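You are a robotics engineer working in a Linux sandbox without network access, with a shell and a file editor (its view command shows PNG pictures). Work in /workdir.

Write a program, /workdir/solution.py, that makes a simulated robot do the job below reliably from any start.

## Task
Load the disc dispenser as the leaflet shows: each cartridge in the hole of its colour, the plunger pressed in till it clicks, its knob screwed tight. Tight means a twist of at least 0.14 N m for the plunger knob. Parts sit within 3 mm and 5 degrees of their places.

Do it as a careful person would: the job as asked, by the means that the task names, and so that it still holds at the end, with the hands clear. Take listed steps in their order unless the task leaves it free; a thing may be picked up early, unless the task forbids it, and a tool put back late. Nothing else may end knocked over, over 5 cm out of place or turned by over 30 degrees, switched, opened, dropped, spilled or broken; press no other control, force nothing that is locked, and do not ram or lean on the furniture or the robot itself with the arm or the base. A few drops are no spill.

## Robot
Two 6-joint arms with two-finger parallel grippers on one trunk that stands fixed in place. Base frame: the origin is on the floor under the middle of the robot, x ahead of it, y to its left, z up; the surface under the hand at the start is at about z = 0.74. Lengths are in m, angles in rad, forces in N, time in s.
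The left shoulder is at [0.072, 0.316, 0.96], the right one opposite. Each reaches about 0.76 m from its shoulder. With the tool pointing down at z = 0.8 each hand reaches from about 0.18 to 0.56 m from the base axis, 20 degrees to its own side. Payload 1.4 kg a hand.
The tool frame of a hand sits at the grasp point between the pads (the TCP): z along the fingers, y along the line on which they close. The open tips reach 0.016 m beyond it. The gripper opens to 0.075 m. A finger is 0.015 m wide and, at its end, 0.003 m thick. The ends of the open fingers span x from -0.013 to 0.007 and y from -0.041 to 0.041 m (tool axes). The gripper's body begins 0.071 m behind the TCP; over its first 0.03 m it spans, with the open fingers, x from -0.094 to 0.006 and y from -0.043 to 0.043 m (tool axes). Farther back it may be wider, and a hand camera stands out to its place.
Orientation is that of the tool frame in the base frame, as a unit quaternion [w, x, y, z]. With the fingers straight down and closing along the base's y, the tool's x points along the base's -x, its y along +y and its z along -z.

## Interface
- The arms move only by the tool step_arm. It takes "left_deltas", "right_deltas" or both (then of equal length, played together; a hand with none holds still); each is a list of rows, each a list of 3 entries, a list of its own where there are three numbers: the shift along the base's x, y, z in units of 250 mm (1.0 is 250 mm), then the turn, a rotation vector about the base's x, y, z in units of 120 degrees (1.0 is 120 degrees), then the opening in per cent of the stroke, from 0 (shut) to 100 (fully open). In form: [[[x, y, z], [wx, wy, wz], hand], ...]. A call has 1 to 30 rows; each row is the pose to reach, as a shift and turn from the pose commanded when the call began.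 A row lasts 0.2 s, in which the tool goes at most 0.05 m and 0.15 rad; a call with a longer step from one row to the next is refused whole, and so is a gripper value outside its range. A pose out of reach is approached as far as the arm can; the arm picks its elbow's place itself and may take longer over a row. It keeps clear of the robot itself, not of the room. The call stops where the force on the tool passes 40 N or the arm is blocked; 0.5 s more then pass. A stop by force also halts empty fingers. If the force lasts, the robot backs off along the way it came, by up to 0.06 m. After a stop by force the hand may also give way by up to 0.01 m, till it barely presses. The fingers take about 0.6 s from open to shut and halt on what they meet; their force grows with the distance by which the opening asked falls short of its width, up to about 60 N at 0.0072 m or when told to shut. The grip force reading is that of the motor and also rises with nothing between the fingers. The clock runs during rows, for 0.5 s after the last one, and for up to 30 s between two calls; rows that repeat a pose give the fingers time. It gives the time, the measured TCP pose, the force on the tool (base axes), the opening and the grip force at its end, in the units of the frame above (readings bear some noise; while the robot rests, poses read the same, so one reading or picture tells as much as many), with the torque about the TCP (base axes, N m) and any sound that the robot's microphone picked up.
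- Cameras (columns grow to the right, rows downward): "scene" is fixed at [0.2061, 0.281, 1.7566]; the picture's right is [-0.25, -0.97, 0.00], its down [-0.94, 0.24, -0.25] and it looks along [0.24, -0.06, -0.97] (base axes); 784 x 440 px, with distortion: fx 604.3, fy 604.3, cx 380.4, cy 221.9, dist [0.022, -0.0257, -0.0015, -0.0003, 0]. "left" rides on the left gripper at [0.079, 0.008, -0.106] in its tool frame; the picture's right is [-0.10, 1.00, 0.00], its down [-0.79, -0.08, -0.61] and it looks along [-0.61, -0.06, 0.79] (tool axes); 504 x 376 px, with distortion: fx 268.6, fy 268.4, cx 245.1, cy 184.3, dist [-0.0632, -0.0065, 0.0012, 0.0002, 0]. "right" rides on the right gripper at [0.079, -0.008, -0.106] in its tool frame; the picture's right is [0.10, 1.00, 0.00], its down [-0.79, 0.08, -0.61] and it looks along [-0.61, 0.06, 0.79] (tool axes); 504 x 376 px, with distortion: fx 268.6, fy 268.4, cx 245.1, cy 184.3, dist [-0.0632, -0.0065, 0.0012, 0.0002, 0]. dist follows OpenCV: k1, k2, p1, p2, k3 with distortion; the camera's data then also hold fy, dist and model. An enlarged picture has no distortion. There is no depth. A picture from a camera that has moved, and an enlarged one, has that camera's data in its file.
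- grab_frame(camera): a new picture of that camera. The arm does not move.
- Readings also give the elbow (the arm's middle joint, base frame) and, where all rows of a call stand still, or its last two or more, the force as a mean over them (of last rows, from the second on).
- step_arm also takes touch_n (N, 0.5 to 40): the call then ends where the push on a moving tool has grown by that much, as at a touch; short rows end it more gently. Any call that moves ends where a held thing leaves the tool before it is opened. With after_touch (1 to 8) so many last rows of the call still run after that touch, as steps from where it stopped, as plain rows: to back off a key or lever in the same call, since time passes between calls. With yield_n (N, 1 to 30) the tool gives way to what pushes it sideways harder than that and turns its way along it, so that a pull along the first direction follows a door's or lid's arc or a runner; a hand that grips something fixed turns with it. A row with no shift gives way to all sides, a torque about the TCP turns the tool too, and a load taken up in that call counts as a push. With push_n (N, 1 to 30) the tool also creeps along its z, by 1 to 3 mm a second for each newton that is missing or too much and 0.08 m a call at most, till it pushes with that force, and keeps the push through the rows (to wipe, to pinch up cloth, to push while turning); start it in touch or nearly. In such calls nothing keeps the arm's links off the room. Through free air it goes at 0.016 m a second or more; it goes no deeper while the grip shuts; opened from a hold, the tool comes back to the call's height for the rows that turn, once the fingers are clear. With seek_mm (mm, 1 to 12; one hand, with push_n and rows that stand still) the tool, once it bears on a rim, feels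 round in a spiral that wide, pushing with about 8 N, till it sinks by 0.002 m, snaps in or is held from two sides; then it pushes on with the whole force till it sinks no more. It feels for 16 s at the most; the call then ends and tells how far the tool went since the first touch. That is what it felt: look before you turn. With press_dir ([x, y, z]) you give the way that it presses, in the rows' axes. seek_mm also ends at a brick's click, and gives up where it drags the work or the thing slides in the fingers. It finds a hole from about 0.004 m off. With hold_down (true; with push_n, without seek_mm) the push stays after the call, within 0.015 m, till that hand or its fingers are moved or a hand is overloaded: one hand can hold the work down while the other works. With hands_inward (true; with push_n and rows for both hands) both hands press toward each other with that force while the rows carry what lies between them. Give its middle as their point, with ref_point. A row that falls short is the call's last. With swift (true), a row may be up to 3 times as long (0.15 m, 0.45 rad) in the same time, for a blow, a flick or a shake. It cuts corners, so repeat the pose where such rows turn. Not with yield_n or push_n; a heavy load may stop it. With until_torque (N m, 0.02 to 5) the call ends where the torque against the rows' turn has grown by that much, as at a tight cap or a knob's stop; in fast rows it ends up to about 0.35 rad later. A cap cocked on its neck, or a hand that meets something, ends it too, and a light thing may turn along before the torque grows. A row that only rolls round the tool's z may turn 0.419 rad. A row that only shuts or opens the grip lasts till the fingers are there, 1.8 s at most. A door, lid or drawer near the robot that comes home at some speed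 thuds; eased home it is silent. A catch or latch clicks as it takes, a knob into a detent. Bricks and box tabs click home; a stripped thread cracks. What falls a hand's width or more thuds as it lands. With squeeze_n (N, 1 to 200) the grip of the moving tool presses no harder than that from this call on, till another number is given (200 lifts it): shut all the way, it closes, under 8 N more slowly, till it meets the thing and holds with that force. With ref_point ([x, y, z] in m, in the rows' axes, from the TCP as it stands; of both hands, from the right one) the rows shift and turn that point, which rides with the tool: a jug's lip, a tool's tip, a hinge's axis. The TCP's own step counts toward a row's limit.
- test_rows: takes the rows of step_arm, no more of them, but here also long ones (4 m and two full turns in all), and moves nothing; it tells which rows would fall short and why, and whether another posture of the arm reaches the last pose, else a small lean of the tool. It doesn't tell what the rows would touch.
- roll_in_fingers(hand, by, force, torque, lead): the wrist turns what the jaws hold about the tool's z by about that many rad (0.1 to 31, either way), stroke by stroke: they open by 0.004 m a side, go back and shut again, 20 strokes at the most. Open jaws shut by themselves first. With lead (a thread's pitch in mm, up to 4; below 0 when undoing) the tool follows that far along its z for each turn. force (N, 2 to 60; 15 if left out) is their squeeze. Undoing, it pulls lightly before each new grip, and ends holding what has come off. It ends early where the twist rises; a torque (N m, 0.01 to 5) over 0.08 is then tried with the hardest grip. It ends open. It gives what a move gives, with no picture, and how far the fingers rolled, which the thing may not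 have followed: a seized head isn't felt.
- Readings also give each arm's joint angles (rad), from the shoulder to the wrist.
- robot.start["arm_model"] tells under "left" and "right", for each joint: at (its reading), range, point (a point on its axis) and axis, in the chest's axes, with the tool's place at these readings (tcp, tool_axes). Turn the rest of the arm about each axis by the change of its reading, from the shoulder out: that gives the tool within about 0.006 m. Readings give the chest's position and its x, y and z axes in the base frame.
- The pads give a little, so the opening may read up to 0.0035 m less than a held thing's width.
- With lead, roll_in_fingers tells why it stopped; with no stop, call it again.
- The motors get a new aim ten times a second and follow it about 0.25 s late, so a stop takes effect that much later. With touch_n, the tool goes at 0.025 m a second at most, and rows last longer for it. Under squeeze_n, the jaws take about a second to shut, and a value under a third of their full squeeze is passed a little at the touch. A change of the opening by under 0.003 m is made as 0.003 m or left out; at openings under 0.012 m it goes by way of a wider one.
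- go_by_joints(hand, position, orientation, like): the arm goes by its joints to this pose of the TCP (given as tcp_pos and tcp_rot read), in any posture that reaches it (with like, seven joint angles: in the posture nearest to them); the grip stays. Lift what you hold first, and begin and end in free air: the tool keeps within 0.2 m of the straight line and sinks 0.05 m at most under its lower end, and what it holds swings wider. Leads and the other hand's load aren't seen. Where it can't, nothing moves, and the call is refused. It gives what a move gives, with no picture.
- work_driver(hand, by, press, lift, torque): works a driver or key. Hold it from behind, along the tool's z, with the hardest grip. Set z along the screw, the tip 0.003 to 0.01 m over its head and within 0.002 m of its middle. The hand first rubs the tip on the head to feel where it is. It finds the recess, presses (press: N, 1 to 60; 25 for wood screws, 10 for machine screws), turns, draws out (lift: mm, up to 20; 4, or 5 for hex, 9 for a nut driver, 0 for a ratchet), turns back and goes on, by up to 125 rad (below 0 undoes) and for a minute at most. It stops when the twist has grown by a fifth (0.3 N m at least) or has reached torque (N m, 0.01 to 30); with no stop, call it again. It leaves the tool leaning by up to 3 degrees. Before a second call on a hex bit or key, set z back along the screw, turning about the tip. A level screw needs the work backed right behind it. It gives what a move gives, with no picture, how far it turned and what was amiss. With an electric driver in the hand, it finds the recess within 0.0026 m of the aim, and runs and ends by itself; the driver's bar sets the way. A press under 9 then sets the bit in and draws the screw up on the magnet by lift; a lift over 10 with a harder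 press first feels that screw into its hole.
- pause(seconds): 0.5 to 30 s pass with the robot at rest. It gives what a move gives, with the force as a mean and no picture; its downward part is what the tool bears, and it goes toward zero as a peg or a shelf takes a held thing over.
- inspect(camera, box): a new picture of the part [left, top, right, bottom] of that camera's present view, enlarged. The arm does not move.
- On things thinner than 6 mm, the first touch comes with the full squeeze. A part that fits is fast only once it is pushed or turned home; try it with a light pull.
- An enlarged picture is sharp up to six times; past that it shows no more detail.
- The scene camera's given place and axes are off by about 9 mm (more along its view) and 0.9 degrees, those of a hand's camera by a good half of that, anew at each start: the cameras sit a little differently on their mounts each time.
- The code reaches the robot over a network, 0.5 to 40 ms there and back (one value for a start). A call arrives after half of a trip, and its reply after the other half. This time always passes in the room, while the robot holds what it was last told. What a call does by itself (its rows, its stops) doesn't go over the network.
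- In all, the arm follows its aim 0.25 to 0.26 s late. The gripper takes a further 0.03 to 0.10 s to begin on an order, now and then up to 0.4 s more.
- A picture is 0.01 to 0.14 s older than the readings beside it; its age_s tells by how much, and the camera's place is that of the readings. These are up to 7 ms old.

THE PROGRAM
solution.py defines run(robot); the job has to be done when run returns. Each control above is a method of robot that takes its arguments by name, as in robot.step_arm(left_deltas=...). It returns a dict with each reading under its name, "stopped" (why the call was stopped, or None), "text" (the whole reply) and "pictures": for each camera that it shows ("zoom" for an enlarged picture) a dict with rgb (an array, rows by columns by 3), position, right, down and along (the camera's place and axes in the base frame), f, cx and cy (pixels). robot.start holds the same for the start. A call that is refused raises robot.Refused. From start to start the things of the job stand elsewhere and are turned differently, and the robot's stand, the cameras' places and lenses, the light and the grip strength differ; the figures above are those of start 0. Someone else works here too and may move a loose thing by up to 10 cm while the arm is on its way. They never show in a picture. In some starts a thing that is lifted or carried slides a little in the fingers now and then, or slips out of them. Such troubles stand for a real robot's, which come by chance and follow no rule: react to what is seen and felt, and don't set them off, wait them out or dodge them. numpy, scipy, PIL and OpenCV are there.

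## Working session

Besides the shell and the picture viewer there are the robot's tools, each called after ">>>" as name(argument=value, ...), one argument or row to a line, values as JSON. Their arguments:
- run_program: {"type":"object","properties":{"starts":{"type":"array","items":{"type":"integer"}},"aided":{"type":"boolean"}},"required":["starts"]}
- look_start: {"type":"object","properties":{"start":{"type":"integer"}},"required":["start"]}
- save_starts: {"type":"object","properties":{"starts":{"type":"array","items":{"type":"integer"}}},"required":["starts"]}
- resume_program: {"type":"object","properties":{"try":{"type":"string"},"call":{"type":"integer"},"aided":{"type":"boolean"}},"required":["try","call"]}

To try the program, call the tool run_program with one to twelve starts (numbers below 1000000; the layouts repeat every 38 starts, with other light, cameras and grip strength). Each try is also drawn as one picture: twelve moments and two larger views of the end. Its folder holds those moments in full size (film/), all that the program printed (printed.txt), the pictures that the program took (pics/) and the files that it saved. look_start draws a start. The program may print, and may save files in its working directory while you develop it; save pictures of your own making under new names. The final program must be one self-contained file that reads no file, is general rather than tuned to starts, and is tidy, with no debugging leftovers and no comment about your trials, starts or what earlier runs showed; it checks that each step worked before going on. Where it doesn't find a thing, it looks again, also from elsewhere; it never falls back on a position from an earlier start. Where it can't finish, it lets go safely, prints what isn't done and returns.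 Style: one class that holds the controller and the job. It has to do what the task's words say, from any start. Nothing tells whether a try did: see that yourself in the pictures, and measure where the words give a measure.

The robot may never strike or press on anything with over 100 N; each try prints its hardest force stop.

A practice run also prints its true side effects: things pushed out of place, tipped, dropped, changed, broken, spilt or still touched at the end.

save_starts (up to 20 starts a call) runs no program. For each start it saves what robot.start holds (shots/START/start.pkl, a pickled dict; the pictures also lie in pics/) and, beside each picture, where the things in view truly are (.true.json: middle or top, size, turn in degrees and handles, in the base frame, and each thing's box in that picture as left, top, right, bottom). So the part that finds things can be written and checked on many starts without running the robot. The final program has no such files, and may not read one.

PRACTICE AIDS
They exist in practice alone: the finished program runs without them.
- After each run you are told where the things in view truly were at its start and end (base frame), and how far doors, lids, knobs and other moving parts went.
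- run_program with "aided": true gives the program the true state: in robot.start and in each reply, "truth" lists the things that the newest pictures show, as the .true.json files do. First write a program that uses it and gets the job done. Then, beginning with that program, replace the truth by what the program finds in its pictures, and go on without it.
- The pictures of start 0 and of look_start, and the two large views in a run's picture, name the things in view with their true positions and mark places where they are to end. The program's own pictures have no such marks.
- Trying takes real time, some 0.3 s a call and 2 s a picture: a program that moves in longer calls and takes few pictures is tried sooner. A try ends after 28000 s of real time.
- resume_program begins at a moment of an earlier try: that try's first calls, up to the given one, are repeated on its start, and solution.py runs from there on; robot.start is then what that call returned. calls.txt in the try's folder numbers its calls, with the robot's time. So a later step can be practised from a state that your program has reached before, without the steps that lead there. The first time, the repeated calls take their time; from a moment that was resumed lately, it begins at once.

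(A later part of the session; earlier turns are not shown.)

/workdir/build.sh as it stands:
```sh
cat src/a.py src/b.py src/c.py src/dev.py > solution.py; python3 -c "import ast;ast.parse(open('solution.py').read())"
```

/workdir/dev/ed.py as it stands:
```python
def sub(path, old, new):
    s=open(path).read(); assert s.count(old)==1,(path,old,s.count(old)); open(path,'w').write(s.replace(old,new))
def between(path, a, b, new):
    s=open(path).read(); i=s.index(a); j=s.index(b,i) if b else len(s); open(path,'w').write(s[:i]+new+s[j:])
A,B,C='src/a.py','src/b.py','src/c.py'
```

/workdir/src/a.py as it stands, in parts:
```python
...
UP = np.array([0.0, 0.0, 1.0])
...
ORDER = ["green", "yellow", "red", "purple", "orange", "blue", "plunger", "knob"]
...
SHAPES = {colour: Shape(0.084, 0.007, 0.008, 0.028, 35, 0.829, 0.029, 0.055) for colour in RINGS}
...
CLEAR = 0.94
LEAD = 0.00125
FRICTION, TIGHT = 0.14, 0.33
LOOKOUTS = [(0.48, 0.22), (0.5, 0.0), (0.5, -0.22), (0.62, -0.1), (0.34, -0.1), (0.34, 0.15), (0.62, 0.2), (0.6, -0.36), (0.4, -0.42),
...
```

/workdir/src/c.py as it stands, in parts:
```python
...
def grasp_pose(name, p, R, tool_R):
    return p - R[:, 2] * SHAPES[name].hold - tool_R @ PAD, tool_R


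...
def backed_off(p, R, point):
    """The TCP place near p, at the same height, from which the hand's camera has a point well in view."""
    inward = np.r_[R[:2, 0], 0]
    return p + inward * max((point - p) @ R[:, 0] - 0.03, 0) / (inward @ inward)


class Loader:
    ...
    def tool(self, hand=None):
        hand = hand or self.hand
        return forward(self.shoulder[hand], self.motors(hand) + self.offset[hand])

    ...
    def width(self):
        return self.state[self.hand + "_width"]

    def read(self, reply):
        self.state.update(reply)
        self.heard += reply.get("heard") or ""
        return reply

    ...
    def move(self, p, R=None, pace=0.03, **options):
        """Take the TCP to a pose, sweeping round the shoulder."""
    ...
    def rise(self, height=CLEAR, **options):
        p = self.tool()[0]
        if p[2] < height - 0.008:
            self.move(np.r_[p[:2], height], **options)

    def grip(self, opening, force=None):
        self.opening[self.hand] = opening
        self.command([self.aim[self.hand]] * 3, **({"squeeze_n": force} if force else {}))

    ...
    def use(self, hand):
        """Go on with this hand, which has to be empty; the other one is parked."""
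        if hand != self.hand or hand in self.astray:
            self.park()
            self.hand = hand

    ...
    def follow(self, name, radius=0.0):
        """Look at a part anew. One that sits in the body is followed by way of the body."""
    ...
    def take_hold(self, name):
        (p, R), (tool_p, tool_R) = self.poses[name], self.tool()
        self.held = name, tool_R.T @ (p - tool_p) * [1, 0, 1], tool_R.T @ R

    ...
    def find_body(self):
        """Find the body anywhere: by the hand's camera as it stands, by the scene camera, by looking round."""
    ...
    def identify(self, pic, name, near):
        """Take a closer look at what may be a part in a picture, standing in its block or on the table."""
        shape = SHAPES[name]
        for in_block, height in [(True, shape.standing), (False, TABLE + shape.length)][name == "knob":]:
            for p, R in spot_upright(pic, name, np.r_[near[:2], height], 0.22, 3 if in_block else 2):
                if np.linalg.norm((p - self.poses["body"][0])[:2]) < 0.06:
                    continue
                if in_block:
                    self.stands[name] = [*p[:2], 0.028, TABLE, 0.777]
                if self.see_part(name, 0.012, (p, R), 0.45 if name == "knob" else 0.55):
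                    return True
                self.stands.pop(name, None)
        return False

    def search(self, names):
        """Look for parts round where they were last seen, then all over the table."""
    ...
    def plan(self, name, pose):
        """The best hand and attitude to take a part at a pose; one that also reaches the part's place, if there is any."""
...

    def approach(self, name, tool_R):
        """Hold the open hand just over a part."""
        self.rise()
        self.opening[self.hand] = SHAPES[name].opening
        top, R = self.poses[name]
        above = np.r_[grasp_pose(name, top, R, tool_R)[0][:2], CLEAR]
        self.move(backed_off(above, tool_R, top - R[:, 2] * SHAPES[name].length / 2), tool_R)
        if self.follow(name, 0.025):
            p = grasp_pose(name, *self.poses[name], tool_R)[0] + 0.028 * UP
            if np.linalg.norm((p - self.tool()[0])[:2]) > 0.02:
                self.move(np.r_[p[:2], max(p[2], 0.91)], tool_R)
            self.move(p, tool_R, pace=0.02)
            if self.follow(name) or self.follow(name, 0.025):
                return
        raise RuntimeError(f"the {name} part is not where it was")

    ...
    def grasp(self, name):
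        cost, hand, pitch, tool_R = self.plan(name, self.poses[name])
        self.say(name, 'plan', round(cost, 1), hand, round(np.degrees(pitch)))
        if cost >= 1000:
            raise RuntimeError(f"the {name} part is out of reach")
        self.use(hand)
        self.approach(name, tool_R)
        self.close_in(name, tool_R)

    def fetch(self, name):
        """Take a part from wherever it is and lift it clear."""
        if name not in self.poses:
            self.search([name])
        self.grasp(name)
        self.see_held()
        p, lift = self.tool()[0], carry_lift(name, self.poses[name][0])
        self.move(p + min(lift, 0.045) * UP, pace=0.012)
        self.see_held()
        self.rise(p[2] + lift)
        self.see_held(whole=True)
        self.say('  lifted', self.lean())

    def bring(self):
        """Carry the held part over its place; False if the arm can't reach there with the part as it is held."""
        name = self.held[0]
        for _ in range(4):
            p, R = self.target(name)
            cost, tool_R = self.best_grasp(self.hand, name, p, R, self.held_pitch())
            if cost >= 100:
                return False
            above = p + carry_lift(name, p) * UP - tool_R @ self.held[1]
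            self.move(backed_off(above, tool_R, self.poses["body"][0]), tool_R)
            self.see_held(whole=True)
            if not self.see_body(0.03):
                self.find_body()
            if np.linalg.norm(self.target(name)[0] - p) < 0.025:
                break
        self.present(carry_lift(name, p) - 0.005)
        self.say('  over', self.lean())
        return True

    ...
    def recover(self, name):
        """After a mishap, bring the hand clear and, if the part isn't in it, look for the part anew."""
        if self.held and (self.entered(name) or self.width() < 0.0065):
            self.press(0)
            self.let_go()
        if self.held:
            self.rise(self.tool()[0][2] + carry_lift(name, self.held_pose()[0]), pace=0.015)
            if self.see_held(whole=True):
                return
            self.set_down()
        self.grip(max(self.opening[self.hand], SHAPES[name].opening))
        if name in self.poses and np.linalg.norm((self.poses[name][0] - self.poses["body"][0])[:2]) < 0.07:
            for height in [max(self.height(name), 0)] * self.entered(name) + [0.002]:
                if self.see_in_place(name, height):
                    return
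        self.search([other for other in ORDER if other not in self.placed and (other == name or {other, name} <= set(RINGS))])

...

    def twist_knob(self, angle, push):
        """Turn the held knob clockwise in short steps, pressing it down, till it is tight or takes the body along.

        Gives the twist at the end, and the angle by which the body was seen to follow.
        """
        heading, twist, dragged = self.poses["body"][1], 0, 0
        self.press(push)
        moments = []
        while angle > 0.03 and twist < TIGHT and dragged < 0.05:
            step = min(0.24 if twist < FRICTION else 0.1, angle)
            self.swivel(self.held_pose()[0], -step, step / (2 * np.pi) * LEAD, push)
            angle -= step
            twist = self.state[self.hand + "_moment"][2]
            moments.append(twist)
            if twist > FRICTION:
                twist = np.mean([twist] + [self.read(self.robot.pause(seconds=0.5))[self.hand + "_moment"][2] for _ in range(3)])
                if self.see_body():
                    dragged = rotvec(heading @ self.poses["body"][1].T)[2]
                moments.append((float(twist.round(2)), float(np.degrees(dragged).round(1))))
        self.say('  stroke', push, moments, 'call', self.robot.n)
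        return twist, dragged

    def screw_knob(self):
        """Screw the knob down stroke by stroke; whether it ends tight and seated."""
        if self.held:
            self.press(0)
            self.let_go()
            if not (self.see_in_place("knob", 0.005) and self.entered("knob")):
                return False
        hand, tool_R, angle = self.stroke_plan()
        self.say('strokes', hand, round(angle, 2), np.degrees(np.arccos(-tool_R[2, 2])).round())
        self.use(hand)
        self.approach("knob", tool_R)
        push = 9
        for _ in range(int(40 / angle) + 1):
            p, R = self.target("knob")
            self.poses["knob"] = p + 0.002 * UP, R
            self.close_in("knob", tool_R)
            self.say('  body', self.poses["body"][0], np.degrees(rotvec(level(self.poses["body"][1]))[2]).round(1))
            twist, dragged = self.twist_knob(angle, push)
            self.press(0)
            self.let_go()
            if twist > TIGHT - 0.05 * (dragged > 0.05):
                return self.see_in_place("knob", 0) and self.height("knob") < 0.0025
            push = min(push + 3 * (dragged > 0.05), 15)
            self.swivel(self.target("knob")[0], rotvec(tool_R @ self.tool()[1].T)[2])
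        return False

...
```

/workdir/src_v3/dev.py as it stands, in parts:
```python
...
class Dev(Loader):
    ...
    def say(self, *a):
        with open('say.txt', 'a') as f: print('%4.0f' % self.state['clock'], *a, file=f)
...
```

View /workdir/v/a.png

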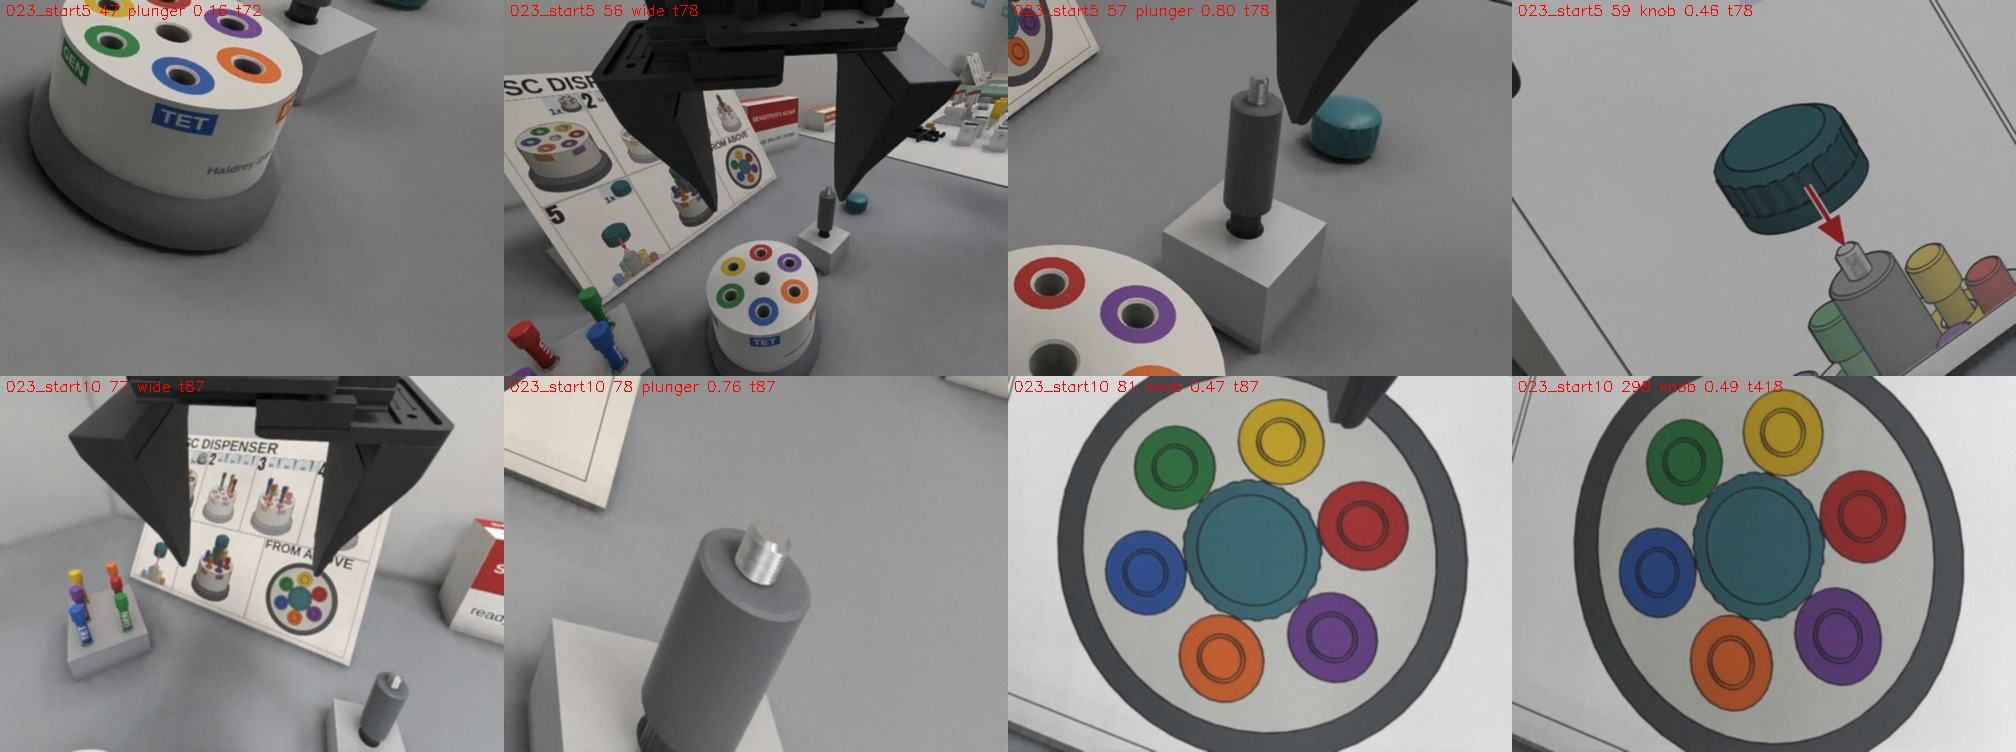

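```bash
cd /workdir && cp -r src src_v4 && python3 - <<'E'
exec(open('dev/ed.py').read())
sub(C,'0.45 if name == "knob" else 0.55','0.6 if name == "knob" else 0.55')
between(C,'    def approach(self','    def fetch(self','''    def hover(self, name, tool_R):
        """Look down on a part from the side from which it is to be taken; how far it is from where it was expected."""
        self.rise()
        self.opening[self.hand] = SHAPES[name].opening
        top, R = self.poses[name]
        above = np.r_[grasp_pose(name, top, R, tool_R)[0][:2], CLEAR]
        self.move(backed_off(above, tool_R, top - R[:, 2] * SHAPES[name].length / 2), tool_R)
        if not self.follow(name, 0.025):
            raise RuntimeError(f"the {name} part is not where it was")
        return np.linalg.norm(self.poses[name][0] - top)

    def descend(self, p, R):
        """Move the empty hand in among the things, and see that nothing held it up."""
        self.move(p, R, pace=0.02)
        if np.linalg.norm(p - self.tool()[0]) > 0.015:
            raise RuntimeError("something is in the hand's way")

    def approach(self, name, tool_R):
        """Go on from hovering to just over a part."""
        p = grasp_pose(name, *self.poses[name], tool_R)[0] + 0.028 * UP
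        if np.linalg.norm((p - self.tool()[0])[:2]) > 0.02:
            self.move(np.r_[p[:2], max(p[2], 0.91)], tool_R)
        self.descend(p, tool_R)
        if not (self.follow(name) or self.follow(name, 0.025)):
            raise RuntimeError(f"the {name} part is not where it was")

    def close_in(self, name, tool_R):
        """Bring the open fingers round a part by sight, and grip it."""
        lead = np.zeros(3)
        for attempt in range(4):
            self.descend(grasp_pose(name, *self.poses[name], tool_R)[0] + lead, tool_R)
            if not self.follow(name):
                raise RuntimeError(f"the {name} part is not between the fingers")
            miss = grasp_pose(name, *self.poses[name], tool_R)[0] - self.tool()[0]
            if np.linalg.norm(miss) < 0.0025 + 0.0005 * attempt:
                break
            lead += 0.7 * miss * (attempt > 0)
        self.take_hold(name)
        self.grip(0, SHAPES[name].squeeze)
        self.take_hold(name)
        self.say('  gripped', attempt, (miss * 1000).round(1), self.width())

    def grasp(self, name):
        for _ in range(3):
            cost, hand, pitch, tool_R = self.plan(name, self.poses[name])
            self.say(name, 'plan', round(cost, 1), hand, round(np.degrees(pitch)))
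            if cost >= 1000:
                raise RuntimeError(f"the {name} part is out of reach")
            self.use(hand)
            if self.hover(name, tool_R) < 0.01:
                break
        self.approach(name, tool_R)
        self.close_in(name, tool_R)

''')
sub(C,'''        self.use(hand)
        self.approach("knob", tool_R)
        push = 9
''','''        self.use(hand)
        self.hover("knob", tool_R)
        self.approach("knob", tool_R)
        push, twist = 9, 0
''')
sub(C,'twist, dragged = self.twist_knob(angle, push)','twist, dragged = self.twist_knob(angle, push, twist)')
sub(C,'def twist_knob(self, angle, push):','def twist_knob(self, angle, push, twist):')
sub(C,'heading, twist, dragged = self.poses["body"][1], 0, 0','heading, dragged, seating = self.poses["body"][1], 0, twist > SEATING')
sub(C,'step = min(0.24 if twist < FRICTION else 0.1, angle)','step = min(0.1 if seating or twist > FRICTION else 0.24, angle)')
sub(A,'FRICTION, TIGHT = 0.14, 0.33','FRICTION, SEATING, TIGHT = 0.14, 0.18, 0.33')
sub(C,'''        self.search([other for other in ORDER''','''        self.find_body()
        self.search([other for other in ORDER''')
E
grep -h "stroke " runs/023_start{0,11,16,17}/say.txt | sed 's/np.float64//g' | cut -c1-260
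```

```text
 485   stroke 9 [0.04, 0.05, 0.05, 0.05, 0.06, 0.1, 0.1, 0.12, 0.09, 0.09, 0.06] call 461
 522   stroke 9 [0.05, 0.03, 0.13, 0.13, 0.04, 0.12, 0.09, 0.09, 0.1, -0.01, 0.1] call 481
 558   stroke 9 [0.04, 0.08, 0.08, 0.1, 0.07, 0.05, 0.06, 0.08, 0.06, 0.03, 0.04] call 499
 593   stroke 9 [0.0, 0.04, 0.0, 0.06, 0.07, 0.07, 0.09, 0.09, 0.09, 0.08, 0.07] call 517
 628   stroke 9 [0.05, 0.05, 0.08, 0.08, 0.1, 0.07, 0.06, 0.03, 0.1, 0.06, 0.03] call 535
 663   stroke 9 [0.07, 0.06, 0.07, 0.08, 0.07, 0.06, 0.07, 0.08, 0.07, 0.12, 0.12] call 553
 699   stroke 9 [0.04, 0.01, 0.05, 0.09, 0.06, 0.1, 0.12, 0.09, 0.1, 0.11, 0.1] call 571
 734   stroke 9 [0.06, 0.03, 0.0, 0.04, 0.01, 0.03, 0.09, 0.08, 0.09, 0.03, 0.08] call 589
 770   stroke 9 [0.04, 0.09, 0.07, 0.08, 0.07, 0.05, 0.06, 0.07, 0.08, 0.09, 0.07] call 607
 812   stroke 9 [0.09, 0.05, 0.08, 0.07, 0.07, 0.05, 0.11, 0.25, (0.22, 0.2), 0.18, (0.17, 2.4), 0.25, (0.2, 5.1)] call 636
 832   stroke 12 [0.47, (0.41, 0.2)] call 650
 512   stroke 9 [0.01, 0.09, 0.05, 0.09, 0.09, 0.07, 0.12, 0.09, 0.13, 0.13, 0.11] call 455
 549   stroke 9 [0.0, 0.06, 0.05, 0.07, 0.07, 0.1, 0.13, 0.13, 0.11, 0.08, 0.1] call 475
 592   stroke 9 [0.06, 0.07, 0.08, 0.06, 0.09, 0.08, 0.08, 0.14, 0.12, 0.12, 0.1, 0.07] call 500
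 633   stroke 9 [0.11, 0.07, 0.04, 0.08, 0.14, 0.14, 0.08, 0.1, 0.09, 0.11, 0.12, 0.16, (0.1, 0.2)] call 523
 674   stroke 9 [0.03, 0.09, 0.04, 0.14, 0.1, 0.07, 0.11, 0.12, 0.12, 0.11, 0.1, 0.1] call 546
 712   stroke 9 [0.06, 0.05, 0.02, 0.07, 0.06, 0.06, 0.09, 0.11, 0.1, 0.07, 0.09] call 566
 751   stroke 9 [0.03, 0.09, 0.02, 0.06, 0.06, 0.07, 0.12, 0.1, 0.08, 0.09, 0.1] call 586
 789   stroke 9 [0.07, 0.07, 0.04, 0.07, 0.11, 0.07, 0.1, 0.11, 0.11, 0.1, 0.09] call 606
 828   stroke 9 [0.04, 0.06, 0.05, 0.04, 0.08, 0.09, 0.11, 0.13, 0.07, 0.07, 0.11] call 626
 871   stroke 9 [0.04, 0.07, 0.16, (0.1, -0.1), 0.05, 0.08, 0.09, 0.1, 0.09, 0.13, 0.12, 0.29, (0.25, 0.3)] call 652
 901   stroke 9 [0.3, (0.29, 0.1), 0.56, (0.55, 0.6)] call 675
 470   stroke 9 [0.06, 0.09, 0.15, (0.1, 0.1), 0.04, 0.08, 0.09, 0.09, 0.04, 0.08] call 486
 503   stroke 9 [0.06, 0.13, 0.11, 0.09, 0.06, 0.06, 0.05, 0.1, 0.04] call 504
 540   stroke 9 [0.06, 0.14, 0.09, 0.07, 0.06, 0.09, 0.11, 0.11, 0.07] call 526
 574   stroke 9 [0.05, 0.09, 0.06, 0.12, 0.1, 0.09, 0.07, 0.09, 0.04] call 544
 608   stroke 9 [0.01, 0.12, 0.14, 0.09, 0.07, 0.12, 0.09, 0.03, 0.06] call 562
 640   stroke 9 [0.11, 0.08, 0.11, 0.14, 0.1, 0.11, 0.07, 0.08, 0.06] call 578
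 671   stroke 9 [0.08, 0.08, 0.08, 0.08, 0.1, 0.08, 0.07, 0.11, 0.01] call 594
 703   stroke 9 [0.09, 0.08, 0.11, 0.06, 0.09, 0.13, 0.07, 0.07, 0.07] call 610
 734   stroke 9 [0.04, 0.08, 0.07, 0.1, 0.07, 0.07, 0.1, 0.08, 0.04] call 626
 766   stroke 9 [0.08, 0.08, 0.11, 0.13, 0.06, 0.14, 0.07, 0.09, 0.09] call 642
 799   stroke 9 [0.06, 0.11, 0.05, 0.08, 0.13, 0.07, 0.06, 0.11, 0.04] call 660
 831   stroke 9 [0.07, 0.04, 0.09, 0.07, 0.05, 0.07, 0.1, 0.06, 0.04] call 676
 873   stroke 9 [0.08, 0.1, 0.12, 0.04, 0.1, 0.23, (0.24, 0.2), 0.27, (0.25, 0.2), 0.3, (0.25, 0.2), 0.39, (0.37, 0.3)] call 708
 473   stroke 9 [0.07, 0.06, 0.1, 0.07, 0.12, 0.06, 0.07, 0.07, 0.09, 0.09, 0.05] call 423
 510   stroke 9 [0.09, 0.12, 0.07, 0.07, 0.09, 0.06, 0.08, 0.08, 0.03, 0.04, 0.06] call 443
 547   stroke 9 [0.07, 0.11, 0.09, 0.06, 0.11, 0.08, 0.07, 0.04, 0.1, 0.08, 0.06] call 461
 583   stroke 9 [0.09, 0.04, 0.05, 0.08, 0.05, 0.05, 0.03, 0.06, 0.06, 0.01, 0.07] call 479
 619   stroke 9 [0.05, 0.05, 0.07, 0.05, 0.1, 0.05, 0.05, 0.11, 0.08, 0.09, 0.03] call 497
 656   stroke 9 [0.08, 0.07, 0.04, 0.09, 0.06, 0.05, 0.05, 0.07, 0.05, 0.08, 0.07] call 515
 695   stroke 9 [0.06, 0.16, (0.1, 0.1), 0.07, 0.04, 0.06, 0.02, 0.07, 0.1, 0.07, 0.07, 0.03] call 537
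 731   stroke 9 [0.0, 0.08, 0.06, 0.04, 0.03, 0.02, 0.12, 0.07, 0.06, 0.09, 0.05] call 555
 767   stroke 9 [0.11, 0.09, 0.07, 0.09, 0.08, 0.08, 0.04, 0.08, 0.1, 0.03, 0.08] call 573
 803   stroke 9 [0.05, 0.07, 0.06, 0.1, 0.06, 0.05, 0.05, 0.07, 0.05, 0.01, 0.0] call 591
 830   stroke 9 [0.18, (0.14, 0.2), 0.25, (0.18, 3.6)] call 610
 847   stroke 12 [0.56, (0.52, 1.1)] call 622
```

```bash
cd /workdir && python3 - <<'E'
exec(open('dev/ed.py').read())
sub(C,'0, twist > SEATING','0, twist > FRICTION')
sub(A,'FRICTION, SEATING, TIGHT = 0.14, 0.18, 0.33','FRICTION, TIGHT = 0.14, 0.33')
E
sh build.sh
```

```text
(no output)
```

>>> run_program(
  starts=[10,14,15,22,23,24,25,26,27,28,31,32],
)

```text
start 10: the program ran to its end; ended at 858 s after 650 calls; force stops 0; side effects: none; picture: runs/024_start10/film.png
truly, at the start (base frame, m): dispenser body middle [0.377, -0.081, 0.782], turned 82.0 degrees; disc cartridge middle [0.566, 0.096, 0.787], turned -122.0 degrees; disc cartridge middle [0.552, 0.158, 0.787], turned -122.0 degrees; disc cartridge middle [0.542, 0.058, 0.787], turned -122.0 degrees; disc cartridge middle [0.504, 0.082, 0.787], turned -122.0 degrees; disc cartridge middle [0.59, 0.134, 0.787], turned -122.0 degrees; disc cartridge middle [0.528, 0.12, 0.787], turned -122.0 degrees; dispenser plunger middle [0.542, -0.232, 0.803], turned -78.0 degrees; plunger knob middle [0.433, -0.291, 0.755], turned 137.0 degrees; cartridge block middle [0.547, 0.108, 0.757], turned -122.0 degrees; plunger block middle [0.542, -0.232, 0.76], turned -78.0 degrees
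truly, at the end (base frame, m): dispenser body middle [0.37, -0.07, 0.782], turned 68.0 degrees; disc cartridge middle [0.366, -0.038, 0.812], turned -172.0 degrees; disc cartridge middle [0.34, -0.058, 0.812], turned -173.0 degrees; disc cartridge middle [0.344, -0.091, 0.812], turned -171.0 degrees; disc cartridge middle [0.375, -0.103, 0.812], turned -153.0 degrees; disc cartridge middle [0.401, -0.083, 0.812], turned 154.0 degrees; disc cartridge middle [0.397, -0.05, 0.812], turned -164.0 degrees; dispenser plunger middle [0.37, -0.07, 0.833], turned -67.0 degrees; plunger knob middle [0.37, -0.07, 0.895], turned 157.0 degrees; plunger block middle [0.542, -0.232, 0.76], turned -78.0 degrees

start 14: the program ran to its end; ended at 854 s after 654 calls; force stops 0; side effects: none; picture: runs/024_start14/film.png
truly, at the start (base frame, m): dispenser body middle [0.49, -0.118, 0.782], turned -93.0 degrees; disc cartridge middle [0.464, 0.05, 0.787], turned -96.0 degrees; disc cartridge middle [0.424, 0.1, 0.787], turned -96.0 degrees; disc cartridge middle [0.459, 0.006, 0.787], turned -96.0 degrees; disc cartridge middle [0.414, 0.011, 0.787], turned -96.0 degrees; disc cartridge middle [0.469, 0.095, 0.787], turned -96.0 degrees; disc cartridge middle [0.419, 0.055, 0.787], turned -96.0 degrees; dispenser plunger middle [0.494, -0.251, 0.803], turned -75.0 degrees; plunger knob middle [0.579, 0.015, 0.755], turned -124.0 degrees; cartridge block middle [0.441, 0.053, 0.757], turned -96.0 degrees; plunger block middle [0.494, -0.251, 0.76], turned -75.0 degrees
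truly, at the end (base frame, m): dispenser body middle [0.485, -0.117, 0.782], turned -102.0 degrees; disc cartridge middle [0.496, -0.148, 0.812], turned -135.0 degrees; disc cartridge middle [0.517, -0.123, 0.812], turned -132.0 degrees; disc cartridge middle [0.507, -0.092, 0.812], turned -116.0 degrees; disc cartridge middle [0.475, -0.085, 0.812], turned -120.0 degrees; disc cartridge middle [0.453, -0.11, 0.812], turned -125.0 degrees; disc cartridge middle [0.464, -0.141, 0.812], turned -134.0 degrees; dispenser plunger middle [0.485, -0.117, 0.833], turned -67.0 degrees; plunger knob middle [0.485, -0.117, 0.895], turned -132.0 degrees; plunger block middle [0.494, -0.251, 0.76], turned -75.0 degrees

start 15: the program ran to its end; ended at 910 s after 747 calls; force stops 0; side effects: none; picture: runs/024_start15/film.png
truly, at the start (base frame, m): dispenser body middle [0.542, 0.101, 0.782], turned 90.0 degrees; disc cartridge middle [0.533, 0.285, 0.787], turned -68.0 degrees; disc cartridge middle [0.475, 0.309, 0.787], turned -68.0 degrees; disc cartridge middle [0.55, 0.243, 0.787], turned -68.0 degrees; disc cartridge middle [0.509, 0.226, 0.787], turned -68.0 degrees; disc cartridge middle [0.516, 0.326, 0.787], turned -68.0 degrees; disc cartridge middle [0.492, 0.268, 0.787], turned -68.0 degrees; dispenser plunger middle [0.364, -0.056, 0.803], turned -89.0 degrees; plunger knob middle [0.434, -0.211, 0.755], turned -138.0 degrees; plunger block middle [0.364, -0.056, 0.76], turned -89.0 degrees
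truly, at the end (base frame, m): dispenser body middle [0.54, 0.1, 0.782], turned 87.0 degrees; disc cartridge middle [0.525, 0.129, 0.812], turned -88.0 degrees; disc cartridge middle [0.507, 0.101, 0.812], turned -96.0 degrees; disc cartridge middle [0.522, 0.072, 0.812], turned -89.0 degrees; disc cartridge middle [0.556, 0.07, 0.812], turned -96.0 degrees; disc cartridge middle [0.573, 0.098, 0.812], turned -106.0 degrees; disc cartridge middle [0.558, 0.127, 0.812], turned -85.0 degrees; dispenser plunger middle [0.54, 0.1, 0.833], turned -64.0 degrees; plunger knob middle [0.54, 0.1, 0.895], turned -129.0 degrees; cartridge block middle [0.512, 0.276, 0.757], turned -68.0 degrees; rotor bucket middle [0.315, -0.84, 0.773], turned -90.0 degrees

start 22: the program ran to its end; ended at 874 s after 679 calls; force stops 0; side effects: none; picture: runs/024_start22/film.png
truly, at the start (base frame, m): dispenser body middle [0.422, -0.075, 0.782], turned -45.0 degrees; disc cartridge middle [0.551, 0.143, 0.787], turned -57.0 degrees; disc cartridge middle [0.489, 0.156, 0.787], turned -57.0 degrees; disc cartridge middle [0.576, 0.105, 0.787], turned -57.0 degrees; disc cartridge middle [0.538, 0.081, 0.787], turned -57.0 degrees; disc cartridge middle [0.527, 0.181, 0.787], turned -57.0 degrees; disc cartridge middle [0.514, 0.119, 0.787], turned -57.0 degrees; dispenser plunger middle [0.555, -0.264, 0.803], turned -109.0 degrees; plunger knob middle [0.588, -0.137, 0.755], turned -102.0 degrees; plunger block middle [0.555, -0.264, 0.76], turned -109.0 degrees; cartridge block middle [0.532, 0.131, 0.757], turned -57.0 degrees
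truly, at the end (base frame, m): dispenser body middle [0.421, -0.079, 0.782], turned -51.0 degrees; disc cartridge middle [0.451, -0.09, 0.812], turned -90.0 degrees; disc cartridge middle [0.446, -0.058, 0.812], turned -88.0 degrees; disc cartridge middle [0.415, -0.046, 0.812], turned -88.0 degrees; disc cartridge middle [0.39, -0.067, 0.812], turned -86.0 degrees; disc cartridge middle [0.395, -0.099, 0.812], turned -100.0 degrees; disc cartridge middle [0.426, -0.111, 0.812], turned -89.0 degrees; dispenser plunger middle [0.421, -0.079, 0.833], turned -89.0 degrees; plunger knob middle [0.421, -0.079, 0.895], turned -92.0 degrees; plunger block middle [0.555, -0.264, 0.76], turned -109.0 degrees

start 23: the program ran to its end; ended at 880 s after 667 calls; force stops 0; side effects: none; picture: runs/024_start23/film.png
truly, at the start (base frame, m): dispenser body middle [0.427, -0.118, 0.782], turned 23.0 degrees; disc cartridge middle [0.489, 0.083, 0.787], turned -103.0 degrees; disc cartridge middle [0.455, 0.137, 0.787], turned -103.0 degrees; disc cartridge middle [0.478, 0.039, 0.787], turned -103.0 degrees; disc cartridge middle [0.434, 0.049, 0.787], turned -103.0 degrees; disc cartridge middle [0.499, 0.126, 0.787], turned -103.0 degrees; disc cartridge middle [0.445, 0.093, 0.787], turned -103.0 degrees; dispenser plunger middle [0.438, -0.27, 0.803], turned -61.0 degrees; plunger knob middle [0.547, -0.059, 0.755], turned -97.0 degrees; cartridge block middle [0.467, 0.088, 0.757], turned -103.0 degrees; plunger block middle [0.438, -0.27, 0.76], turned -61.0 degrees
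truly, at the end (base frame, m): dispenser body middle [0.426, -0.117, 0.782], turned 21.0 degrees; disc cartridge middle [0.446, -0.091, 0.812], turned -114.0 degrees; disc cartridge middle [0.414, -0.086, 0.812], turned -131.0 degrees; disc cartridge middle [0.393, -0.112, 0.812], turned -118.0 degrees; disc cartridge middle [0.405, -0.143, 0.812], turned -126.0 degrees; disc cartridge middle [0.438, -0.148, 0.812], turned -134.0 degrees; disc cartridge middle [0.458, -0.122, 0.812], turned -128.0 degrees; dispenser plunger middle [0.426, -0.117, 0.833], turned -43.0 degrees; plunger knob middle [0.426, -0.117, 0.895], turned -149.0 degrees; plunger block middle [0.438, -0.27, 0.76], turned -61.0 degrees

start 24: the program ran to its end; ended at 913 s after 662 calls; force stops 0; side effects: none; picture: runs/024_start24/film.png
truly, at the start (base frame, m): dispenser body middle [0.505, 0.04, 0.782], turned 98.0 degrees; disc cartridge middle [0.475, 0.227, 0.787], turned -79.0 degrees; disc cartridge middle [0.422, 0.263, 0.787], turned -79.0 degrees; disc cartridge middle [0.483, 0.183, 0.787], turned -79.0 degrees; disc cartridge middle [0.439, 0.174, 0.787], turned -79.0 degrees; disc cartridge middle [0.467, 0.271, 0.787], turned -79.0 degrees; disc cartridge middle [0.431, 0.219, 0.787], turned -79.0 degrees; dispenser plunger middle [0.587, -0.118, 0.803], turned -117.0 degrees; plunger knob middle [0.608, -0.263, 0.755], turned -19.0 degrees; plunger block middle [0.587, -0.118, 0.76], turned -117.0 degrees; cartridge block middle [0.453, 0.223, 0.757], turned -79.0 degrees
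truly, at the end (base frame, m): dispenser body middle [0.505, 0.042, 0.782], turned 96.0 degrees; disc cartridge middle [0.486, 0.069, 0.812], turned -102.0 degrees; disc cartridge middle [0.472, 0.039, 0.812], turned -110.0 degrees; disc cartridge middle [0.491, 0.012, 0.812], turned -100.0 degrees; disc cartridge middle [0.525, 0.015, 0.812], turned -94.0 degrees; disc cartridge middle [0.538, 0.045, 0.812], turned -106.0 degrees; disc cartridge middle [0.519, 0.072, 0.812], turned -96.0 degrees; dispenser plunger middle [0.505, 0.042, 0.833], turned -102.0 degrees; plunger knob middle [0.505, 0.042, 0.895], turned 13.0 degrees; cartridge block middle [0.453, 0.223, 0.757], turned -79.0 degrees

start 25: the program ran to its end; ended at 932 s after 709 calls; force stops 0; side effects: none; picture: runs/024_start25/film.png
truly, at the start (base frame, m): dispenser body middle [0.533, 0.098, 0.782], turned -101.0 degrees; disc cartridge middle [0.394, 0.128, 0.787], turned -76.0 degrees; disc cartridge middle [0.34, 0.16, 0.787], turned -76.0 degrees; disc cartridge middle [0.405, 0.084, 0.787], turned -76.0 degrees; disc cartridge middle [0.362, 0.073, 0.787], turned -76.0 degrees; disc cartridge middle [0.384, 0.171, 0.787], turned -76.0 degrees; disc cartridge middle [0.351, 0.117, 0.787], turned -76.0 degrees; dispenser plunger middle [0.573, -0.114, 0.803], turned -85.0 degrees; plunger knob middle [0.492, -0.055, 0.755], turned -125.0 degrees; cartridge block middle [0.373, 0.122, 0.757], turned -76.0 degrees; plunger block middle [0.573, -0.114, 0.76], turned -85.0 degrees
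truly, at the end (base frame, m): dispenser body middle [0.534, 0.098, 0.782], turned -101.0 degrees; disc cartridge middle [0.544, 0.067, 0.812], turned -75.0 degrees; disc cartridge middle [0.567, 0.092, 0.812], turned -92.0 degrees; disc cartridge middle [0.556, 0.123, 0.812], turned -64.0 degrees; disc cartridge middle [0.523, 0.13, 0.812], turned -68.0 degrees; disc cartridge middle [0.501, 0.105, 0.812], turned -89.0 degrees; disc cartridge middle [0.512, 0.074, 0.812], turned -71.0 degrees; dispenser plunger middle [0.534, 0.098, 0.833], turned -64.0 degrees; plunger knob middle [0.534, 0.098, 0.895], turned -108.0 degrees; cartridge block middle [0.373, 0.122, 0.757], turned -76.0 degrees; rotor bucket middle [0.315, -0.84, 0.773], turned -90.0 degrees

start 26: the program ran to its end; ended at 888 s after 642 calls; force stops 0; side effects: none; picture: runs/024_start26/film.png
truly, at the start (base frame, m): dispenser body middle [0.537, -0.065, 0.782], turned -61.0 degrees; disc cartridge middle [0.534, 0.134, 0.787], turned -82.0 degrees; disc cartridge middle [0.484, 0.172, 0.787], turned -82.0 degrees; disc cartridge middle [0.541, 0.089, 0.787], turned -82.0 degrees; disc cartridge middle [0.496, 0.083, 0.787], turned -82.0 degrees; disc cartridge middle [0.528, 0.178, 0.787], turned -82.0 degrees; disc cartridge middle [0.49, 0.127, 0.787], turned -82.0 degrees; dispenser plunger middle [0.583, -0.229, 0.803], turned -77.0 degrees; plunger knob middle [0.358, -0.127, 0.755], turned 157.0 degrees; cartridge block middle [0.512, 0.13, 0.757], turned -82.0 degrees; plunger block middle [0.583, -0.229, 0.76], turned -77.0 degrees
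truly, at the end (base frame, m): dispenser body middle [0.537, -0.065, 0.782], turned -62.0 degrees; disc cartridge middle [0.565, -0.082, 0.812], turned -111.0 degrees; disc cartridge middle [0.566, -0.05, 0.812], turned -76.0 degrees; disc cartridge middle [0.538, -0.032, 0.812], turned -93.0 degrees; disc cartridge middle [0.509, -0.048, 0.812], turned -104.0 degrees; disc cartridge middle [0.508, -0.081, 0.812], turned -109.0 degrees; disc cartridge middle [0.536, -0.098, 0.812], turned -105.0 degrees; dispenser plunger middle [0.537, -0.065, 0.833], turned -60.0 degrees; plunger knob middle [0.537, -0.065, 0.895], turned 152.0 degrees

start 27: the program ran to its end; ended at 938 s after 684 calls; force stops 0; side effects: none; picture: runs/024_start27/film.png
truly, at the start (base frame, m): dispenser body middle [0.523, -0.02, 0.782], turned -169.0 degrees; disc cartridge middle [0.401, 0.133, 0.787], turned -79.0 degrees; disc cartridge middle [0.348, 0.169, 0.787], turned -79.0 degrees; disc cartridge middle [0.41, 0.089, 0.787], turned -79.0 degrees; disc cartridge middle [0.365, 0.08, 0.787], turned -79.0 degrees; disc cartridge middle [0.392, 0.177, 0.787], turned -79.0 degrees; disc cartridge middle [0.357, 0.124, 0.787], turned -79.0 degrees; dispenser plunger middle [0.502, -0.205, 0.803], turned -124.0 degrees; plunger knob middle [0.595, -0.314, 0.755], turned 129.0 degrees; cartridge block middle [0.379, 0.129, 0.757], turned -79.0 degrees; plunger block middle [0.502, -0.205, 0.76], turned -124.0 degrees
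truly, at the end (base frame, m): dispenser body middle [0.523, -0.02, 0.782], turned -170.0 degrees; disc cartridge middle [0.497, -0.041, 0.812], turned -112.0 degrees; disc cartridge middle [0.528, -0.053, 0.812], turned -112.0 degrees; disc cartridge middle [0.553, -0.032, 0.812], turned -98.0 degrees; disc cartridge middle [0.548, 0.001, 0.812], turned -86.0 degrees; disc cartridge middle [0.517, 0.013, 0.812], turned -102.0 degrees; disc cartridge middle [0.491, -0.009, 0.812], turned -111.0 degrees; dispenser plunger middle [0.523, -0.02, 0.833], turned -107.0 degrees; plunger knob middle [0.523, -0.02, 0.895], turned 157.0 degrees; cartridge block middle [0.379, 0.129, 0.757], turned -79.0 degrees; plunger block middle [0.502, -0.205, 0.76], turned -124.0 degrees

start 28: the program ran to its end; ended at 12 s after 5 calls; force stops 0; side effects: none; picture: runs/024_start28/film.png
truly, at the start (base frame, m): dispenser body middle [0.408, -0.127, 0.782], turned 25.0 degrees; disc cartridge middle [0.57, 0.105, 0.787], turned -77.0 degrees; disc cartridge middle [0.516, 0.138, 0.787], turned -77.0 degrees; disc cartridge middle [0.58, 0.061, 0.787], turned -77.0 degrees; disc cartridge middle [0.537, 0.051, 0.787], turned -77.0 degrees; disc cartridge middle [0.56, 0.149, 0.787], turned -77.0 degrees; disc cartridge middle [0.526, 0.095, 0.787], turned -77.0 degrees; dispenser plunger middle [0.564, -0.314, 0.803], turned -125.0 degrees; plunger knob middle [0.598, -0.148, 0.755], turned 27.0 degrees; cartridge block middle [0.548, 0.1, 0.757], turned -77.0 degrees; plunger block middle [0.564, -0.314, 0.76], turned -125.0 degrees
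truly, at the end (base frame, m): dispenser body middle [0.408, -0.127, 0.782], turned 25.0 degrees; disc cartridge middle [0.57, 0.105, 0.787], turned -77.0 degrees; disc cartridge middle [0.516, 0.138, 0.787], turned -77.0 degrees; disc cartridge middle [0.58, 0.061, 0.787], turned -77.0 degrees; disc cartridge middle [0.537, 0.051, 0.787], turned -77.0 degrees; disc cartridge middle [0.56, 0.149, 0.787], turned -77.0 degrees; disc cartridge middle [0.526, 0.095, 0.787], turned -77.0 degrees; dispenser plunger middle [0.564, -0.314, 0.803], turned -125.0 degrees; plunger knob middle [0.598, -0.148, 0.755], turned 27.0 degrees; plunger block middle [0.564, -0.314, 0.76], turned -125.0 degrees
Not done: green, yellow, red, purple, orange, blue, plunger, knob - stopped in row 16 (left hand): the arm was blocked (forearm on something outside); the commanded pose is now the measured one
The hand could not be taken clear: stopped in row 3 (left hand): the arm was blocked (forearm on something outside); the commanded pose is now the measured one

start 31: the program ran to its end; ended at 858 s after 622 calls; force stops 0; side effects: none; picture: runs/024_start31/film.png
truly, at the start (base frame, m): dispenser body middle [0.423, -0.019, 0.782], turned -66.0 degrees; disc cartridge middle [0.566, 0.233, 0.787], turned -127.0 degrees; disc cartridge middle [0.557, 0.296, 0.787], turned -127.0 degrees; disc cartridge middle [0.539, 0.197, 0.787], turned -127.0 degrees; disc cartridge middle [0.503, 0.224, 0.787], turned -127.0 degrees; disc cartridge middle [0.593, 0.269, 0.787], turned -127.0 degrees; disc cartridge middle [0.53, 0.26, 0.787], turned -127.0 degrees; dispenser plunger middle [0.641, -0.121, 0.803], turned -73.0 degrees; plunger knob middle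 [0.627, 0.101, 0.755], turned -116.0 degrees; cartridge block middle [0.548, 0.247, 0.757], turned -127.0 degrees; plunger block middle [0.641, -0.121, 0.76], turned -73.0 degrees
truly, at the end (base frame, m): dispenser body middle [0.423, -0.019, 0.782], turned -67.0 degrees; disc cartridge middle [0.45, -0.039, 0.812], turned 180.0 degrees; disc cartridge middle [0.453, -0.006, 0.812], turned 176.0 degrees; disc cartridge middle [0.427, 0.014, 0.812], turned -153.0 degrees; disc cartridge middle [0.397, 0.0, 0.812], turned 180.0 degrees; disc cartridge middle [0.393, -0.032, 0.812], turned -170.0 degrees; disc cartridge middle [0.419, -0.052, 0.812], turned -167.0 degrees; dispenser plunger middle [0.423, -0.019, 0.833], turned -53.0 degrees; plunger knob middle [0.423, -0.019, 0.895], turned -154.0 degrees; cartridge block middle [0.548, 0.247, 0.757], turned -127.0 degrees

start 32: the program ran to its end; ended at 863 s after 645 calls; force stops 0; side effects: none; picture: runs/024_start32/film.png
truly, at the start (base frame, m): dispenser body middle [0.388, 0.045, 0.782], turned -167.0 degrees; disc cartridge middle [0.588, 0.127, 0.787], turned -95.0 degrees; disc cartridge middle [0.548, 0.176, 0.787], turned -95.0 degrees; disc cartridge middle [0.584, 0.082, 0.787], turned -95.0 degrees; disc cartridge middle [0.539, 0.086, 0.787], turned -95.0 degrees; disc cartridge middle [0.593, 0.172, 0.787], turned -95.0 degrees; disc cartridge middle [0.544, 0.131, 0.787], turned -95.0 degrees; dispenser plunger middle [0.445, -0.191, 0.803], turned -125.0 degrees; plunger knob middle [0.447, -0.334, 0.755], turned 176.0 degrees; plunger block middle [0.445, -0.191, 0.76], turned -125.0 degrees; cartridge block middle [0.566, 0.129, 0.757], turned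 -95.0 degrees
truly, at the end (base frame, m): dispenser body middle [0.387, 0.044, 0.782], turned -169.0 degrees; disc cartridge middle [0.362, 0.022, 0.812], turned -124.0 degrees; disc cartridge middle [0.393, 0.012, 0.812], turned -125.0 degrees; disc cartridge middle [0.418, 0.033, 0.812], turned -113.0 degrees; disc cartridge middle [0.412, 0.066, 0.812], turned -108.0 degrees; disc cartridge middle [0.381, 0.076, 0.812], turned -120.0 degrees; disc cartridge middle [0.356, 0.055, 0.812], turned -120.0 degrees; dispenser plunger middle [0.387, 0.044, 0.833], turned -97.0 degrees; plunger knob middle [0.387, 0.044, 0.895], turned -133.0 degrees; plunger block middle [0.445, -0.191, 0.76], turned -125.0 degrees
```

```bash
cd /workdir && cat runs/024_start28/texts.txt | cut -c1-700; ls runs/024_start28 runs/024_start28/film shots/28/pics; grep -h "MISHAP\|AGAIN" runs/024_*/say.txt
```

```text
## 1 step_arm {'left_deltas': 19}
clock: 3.6
left_tcp_pos: [0.266, 0.4275, 0.9952]
left_tcp_rot: [0.044, -0.003, 0.999, -0.002]
left_wrist_force: [-0.7, -1.0, -1.3]
left_moment: [0.01, 0.0, -0.04]
left_width: 0.075
left_finger_force: 0.0
left_joint angles: [-0.499, -0.035, 0.0, 1.787, 1.314, 1.527, -0.49]
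left_elbow: [0.0703, 0.305, 1.2239]
right_tcp_pos: [0.2555, -0.4708, 0.9872]
right_tcp_rot: [-0.004, 0.006, 1.0, -0.004]
right_wrist_force: [0.1, -0.1, -0.1]
right_moment: [0.01, 0.03, -0.01]
right_width: 0.075
right_finger_force: 0.0
right_joint angles: [-0.614, 0.087, 0.0, 1.707, 1.351, 1.581, -0.604]
right_elbow: [0.095, -0.325, 1.2229]
left joints allow a turn about the tool's z of: [1.571, -2.618]
the left forearm leant on something, up to 17 N
chest position: [0.0001, -0.0001, 0.9599]
chest axes: [[1.0, 0.0001, 0.0], [-0.0001, 1.0, 0.0], [0.0, 0.0, 1.0]]
stops so far: 1
stopped in row 16 (left hand): the arm was blocked (forearm on something outside); the commanded pose is now the measured one
## 2 pause {'seconds': 2}
clock: 6.2
left_tcp_pos: [0.2661, 0.4273, 0.9952]
left_tcp_rot: [0.044, -0.006, 0.999, -0.001]
left_wrist_force: [0.1, -1.2, -0.4]
left_mean force: [-0.69, -0.44, -0.55]
left_moment: [-0.03, 0.01, -0.05]
left_width: 0.075
left_finger_force: 0.1
left_joint angles: [-0.499, -0.035, 0.0, 1.787, 1.314, 1.527, -0.485]
left_elbow: [0.0703, 0.305, 1.2239]
right_tcp_pos: [0.2555, -0.4708, 0.9872]
right_tcp_rot: [-0.004, 0.006, 1.0, -0.004]
right_wrist_force: [-0.5, -0.1, -0.3]
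right_mean force: [0.05, 0.07, -0.03]
right_moment: [-0.01, 0.01, 0.0]
right_width: 0.075
right_finger_force: 0.0
right_joint angles: [-0.614, 0.087, 0.0, 1.707, 1.351, 1.581, -0.604]
right_elbow: [0.095, -0.325, 1.2229]
chest position: [0.0001, -0.0001, 0.9599]
chest axes: [[1.0, 0.0, 0.0], [0.0, 1.0, 0.0], [0.0, 0.0, 1.0]]
stops so far: 1
## 3 step_arm {'left_deltas': 7}
clock: 8.1
left_tcp_pos: [0.2608, 0.4365, 0.9917]
left_tcp_rot: [0.057, 0.056, 0.997, 0.002]
left_wrist_force: [13.5, -17.7, 1.5]
left_moment: [0.0, -0.02, 0.08]
left_width: 0.075
left_finger_force: 0.0
left_joint angles: [-0.531, -0.068, 0.0, 1.831, 1.281, 1.511, -0.641]
left_elbow: [0.062, 0.3007, 1.2231]
right_tcp_pos: [0.2555, -0.4709, 0.9872]
right_tcp_rot: [-0.004, 0.006, 1.0, -0.004]
right_wrist_force: [-0.3, -0.2, -1.4]
right_moment: [-0.03, 0.02, -0.04]
right_width: 0.075
right_finger_force: 0.0
right_joint angles: [-0.614, 0.087, 0.0, 1.707, 1.351, 1.581, -0.604]
right_elbow: [0.095, -0.325, 1.2229]
left joints allow a turn about the tool's z of: [1.396, -2.967]
the left forearm leant on something, up to 27 N
chest position: [0.0005, -0.0009, 0.96]
chest axes: [[1.0, 0.0, -0.0005], [0.0, 1.0, 0.001], [0.0005, -0.001, 1.0]]
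stops so far: 1
## 4 step_arm {'left_deltas': 5}
clock: 9.1
left_tcp_pos: [0.2615, 0.4319, 0.9893]
left_tcp_rot: [0.068, 0.07, 0.995, -0.001]
left_wrist_force: [-2.5, -2.1, -1.8]
left_mean force: [14.67, -14.07, 4.3]
left_moment: [-0.08, -0.06, -0.01]
left_width: 0.075
left_finger_force: 0.0
left_joint angles: [-0.522, -0.091, 0.0, 1.859, 1.262, 1.492, -0.66]
left_elbow: [0.0571, 0.2981, 1.2231]
right_tcp_pos: [0.2555, -0.4708, 0.9872]
right_tcp_rot: [-0.004, 0.006, 1.0, -0.004]
right_wrist_force: [0.1, -0.5, 0.4]
right_mean force: [0.71, -0.33, -0.55]
right_moment: [0.01, -0.01, 0.01]
right_width: 0.075
right_finger_force: 0.0
right_joint angles: [-0.616, 0.087, 0.0, 1.707, 1.351, 1.581, -0.604]
right_elbow: [0.095, -0.325, 1.2229]
left joints allow a turn about the tool's z of: [1.396, -2.967]
the left forearm leant on something, up to 28 N
chest position: [-0.0001, -0.0001, 0.9602]
chest axes: [[1.0, 0.0002, 0.0], [-0.0002, 1.0, 0.0], [0.0, 0.0, 1.0]]
stops so far: 2
stopped in row 3 (left hand): the arm was blocked (forearm on something outside); the commanded pose is now the measured one
## 5 pause {'seconds': 2}
clock: 11.7
left_tcp_pos: [0.2614, 0.4319, 0.9895]
left_tcp_rot: [0.067, 0.071, 0.995, -0.001]
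left_wrist_force: [-1.7, -2.8, -1.7]
left_mean force: [-1.62, -2.4, -1.53]
left_moment: [-0.06, -0.03, -0.07]
left_width: 0.075
left_finger_force: 0.1
left_joint angles: [-0.522, -0.091, 0.0, 1.859, 1.264, 1.494, -0.66]
left_elbow: [0.0571, 0.2981, 1.2231]
right_tcp_pos: [0.2554, -0.471, 0.9872]
right_tcp_rot: [-0.004, 0.006, 1.0, -0.004]
right_wrist_force: [0.3, -0.4, -0.4]
right_mean force: [-0.04, -0.09, -0.2]
right_moment: [-0.02, 0.0, 0.02]
right_width: 0.075
right_finger_force: 0.0
right_joint angles: [-0.616, 0.087, 0.0, 1.707, 1.351, 1.581, -0.604]
right_elbow: [0.095, -0.325, 1.2229]
chest position: [0.0, -0.0002, 0.9602]
chest axes: [[1.0, 0.0, 0.0], [0.0, 1.0, 0.0001], [0.0, -0.0001, 1.0]]
stops so far: 2
runs/024_start28:
calls.txt
film
film.png
pics
printed.txt
say.txt
solution.py
texts.txt

runs/024_start28/film:
00_0s.png
01_0s.png
02_6s.png
03_6s.png
04_6s.png
05_6s.png
06_12s.png
07_12s.png
08_12s.png
09_12s.png
10_12s.png
11_12s.png

shots/28/pics:
000_left.json
000_left.png
000_left.true.json
000_right.json
000_right.png
000_right.true.json
000_scene.json
000_scene.png
000_scene.true.json
```

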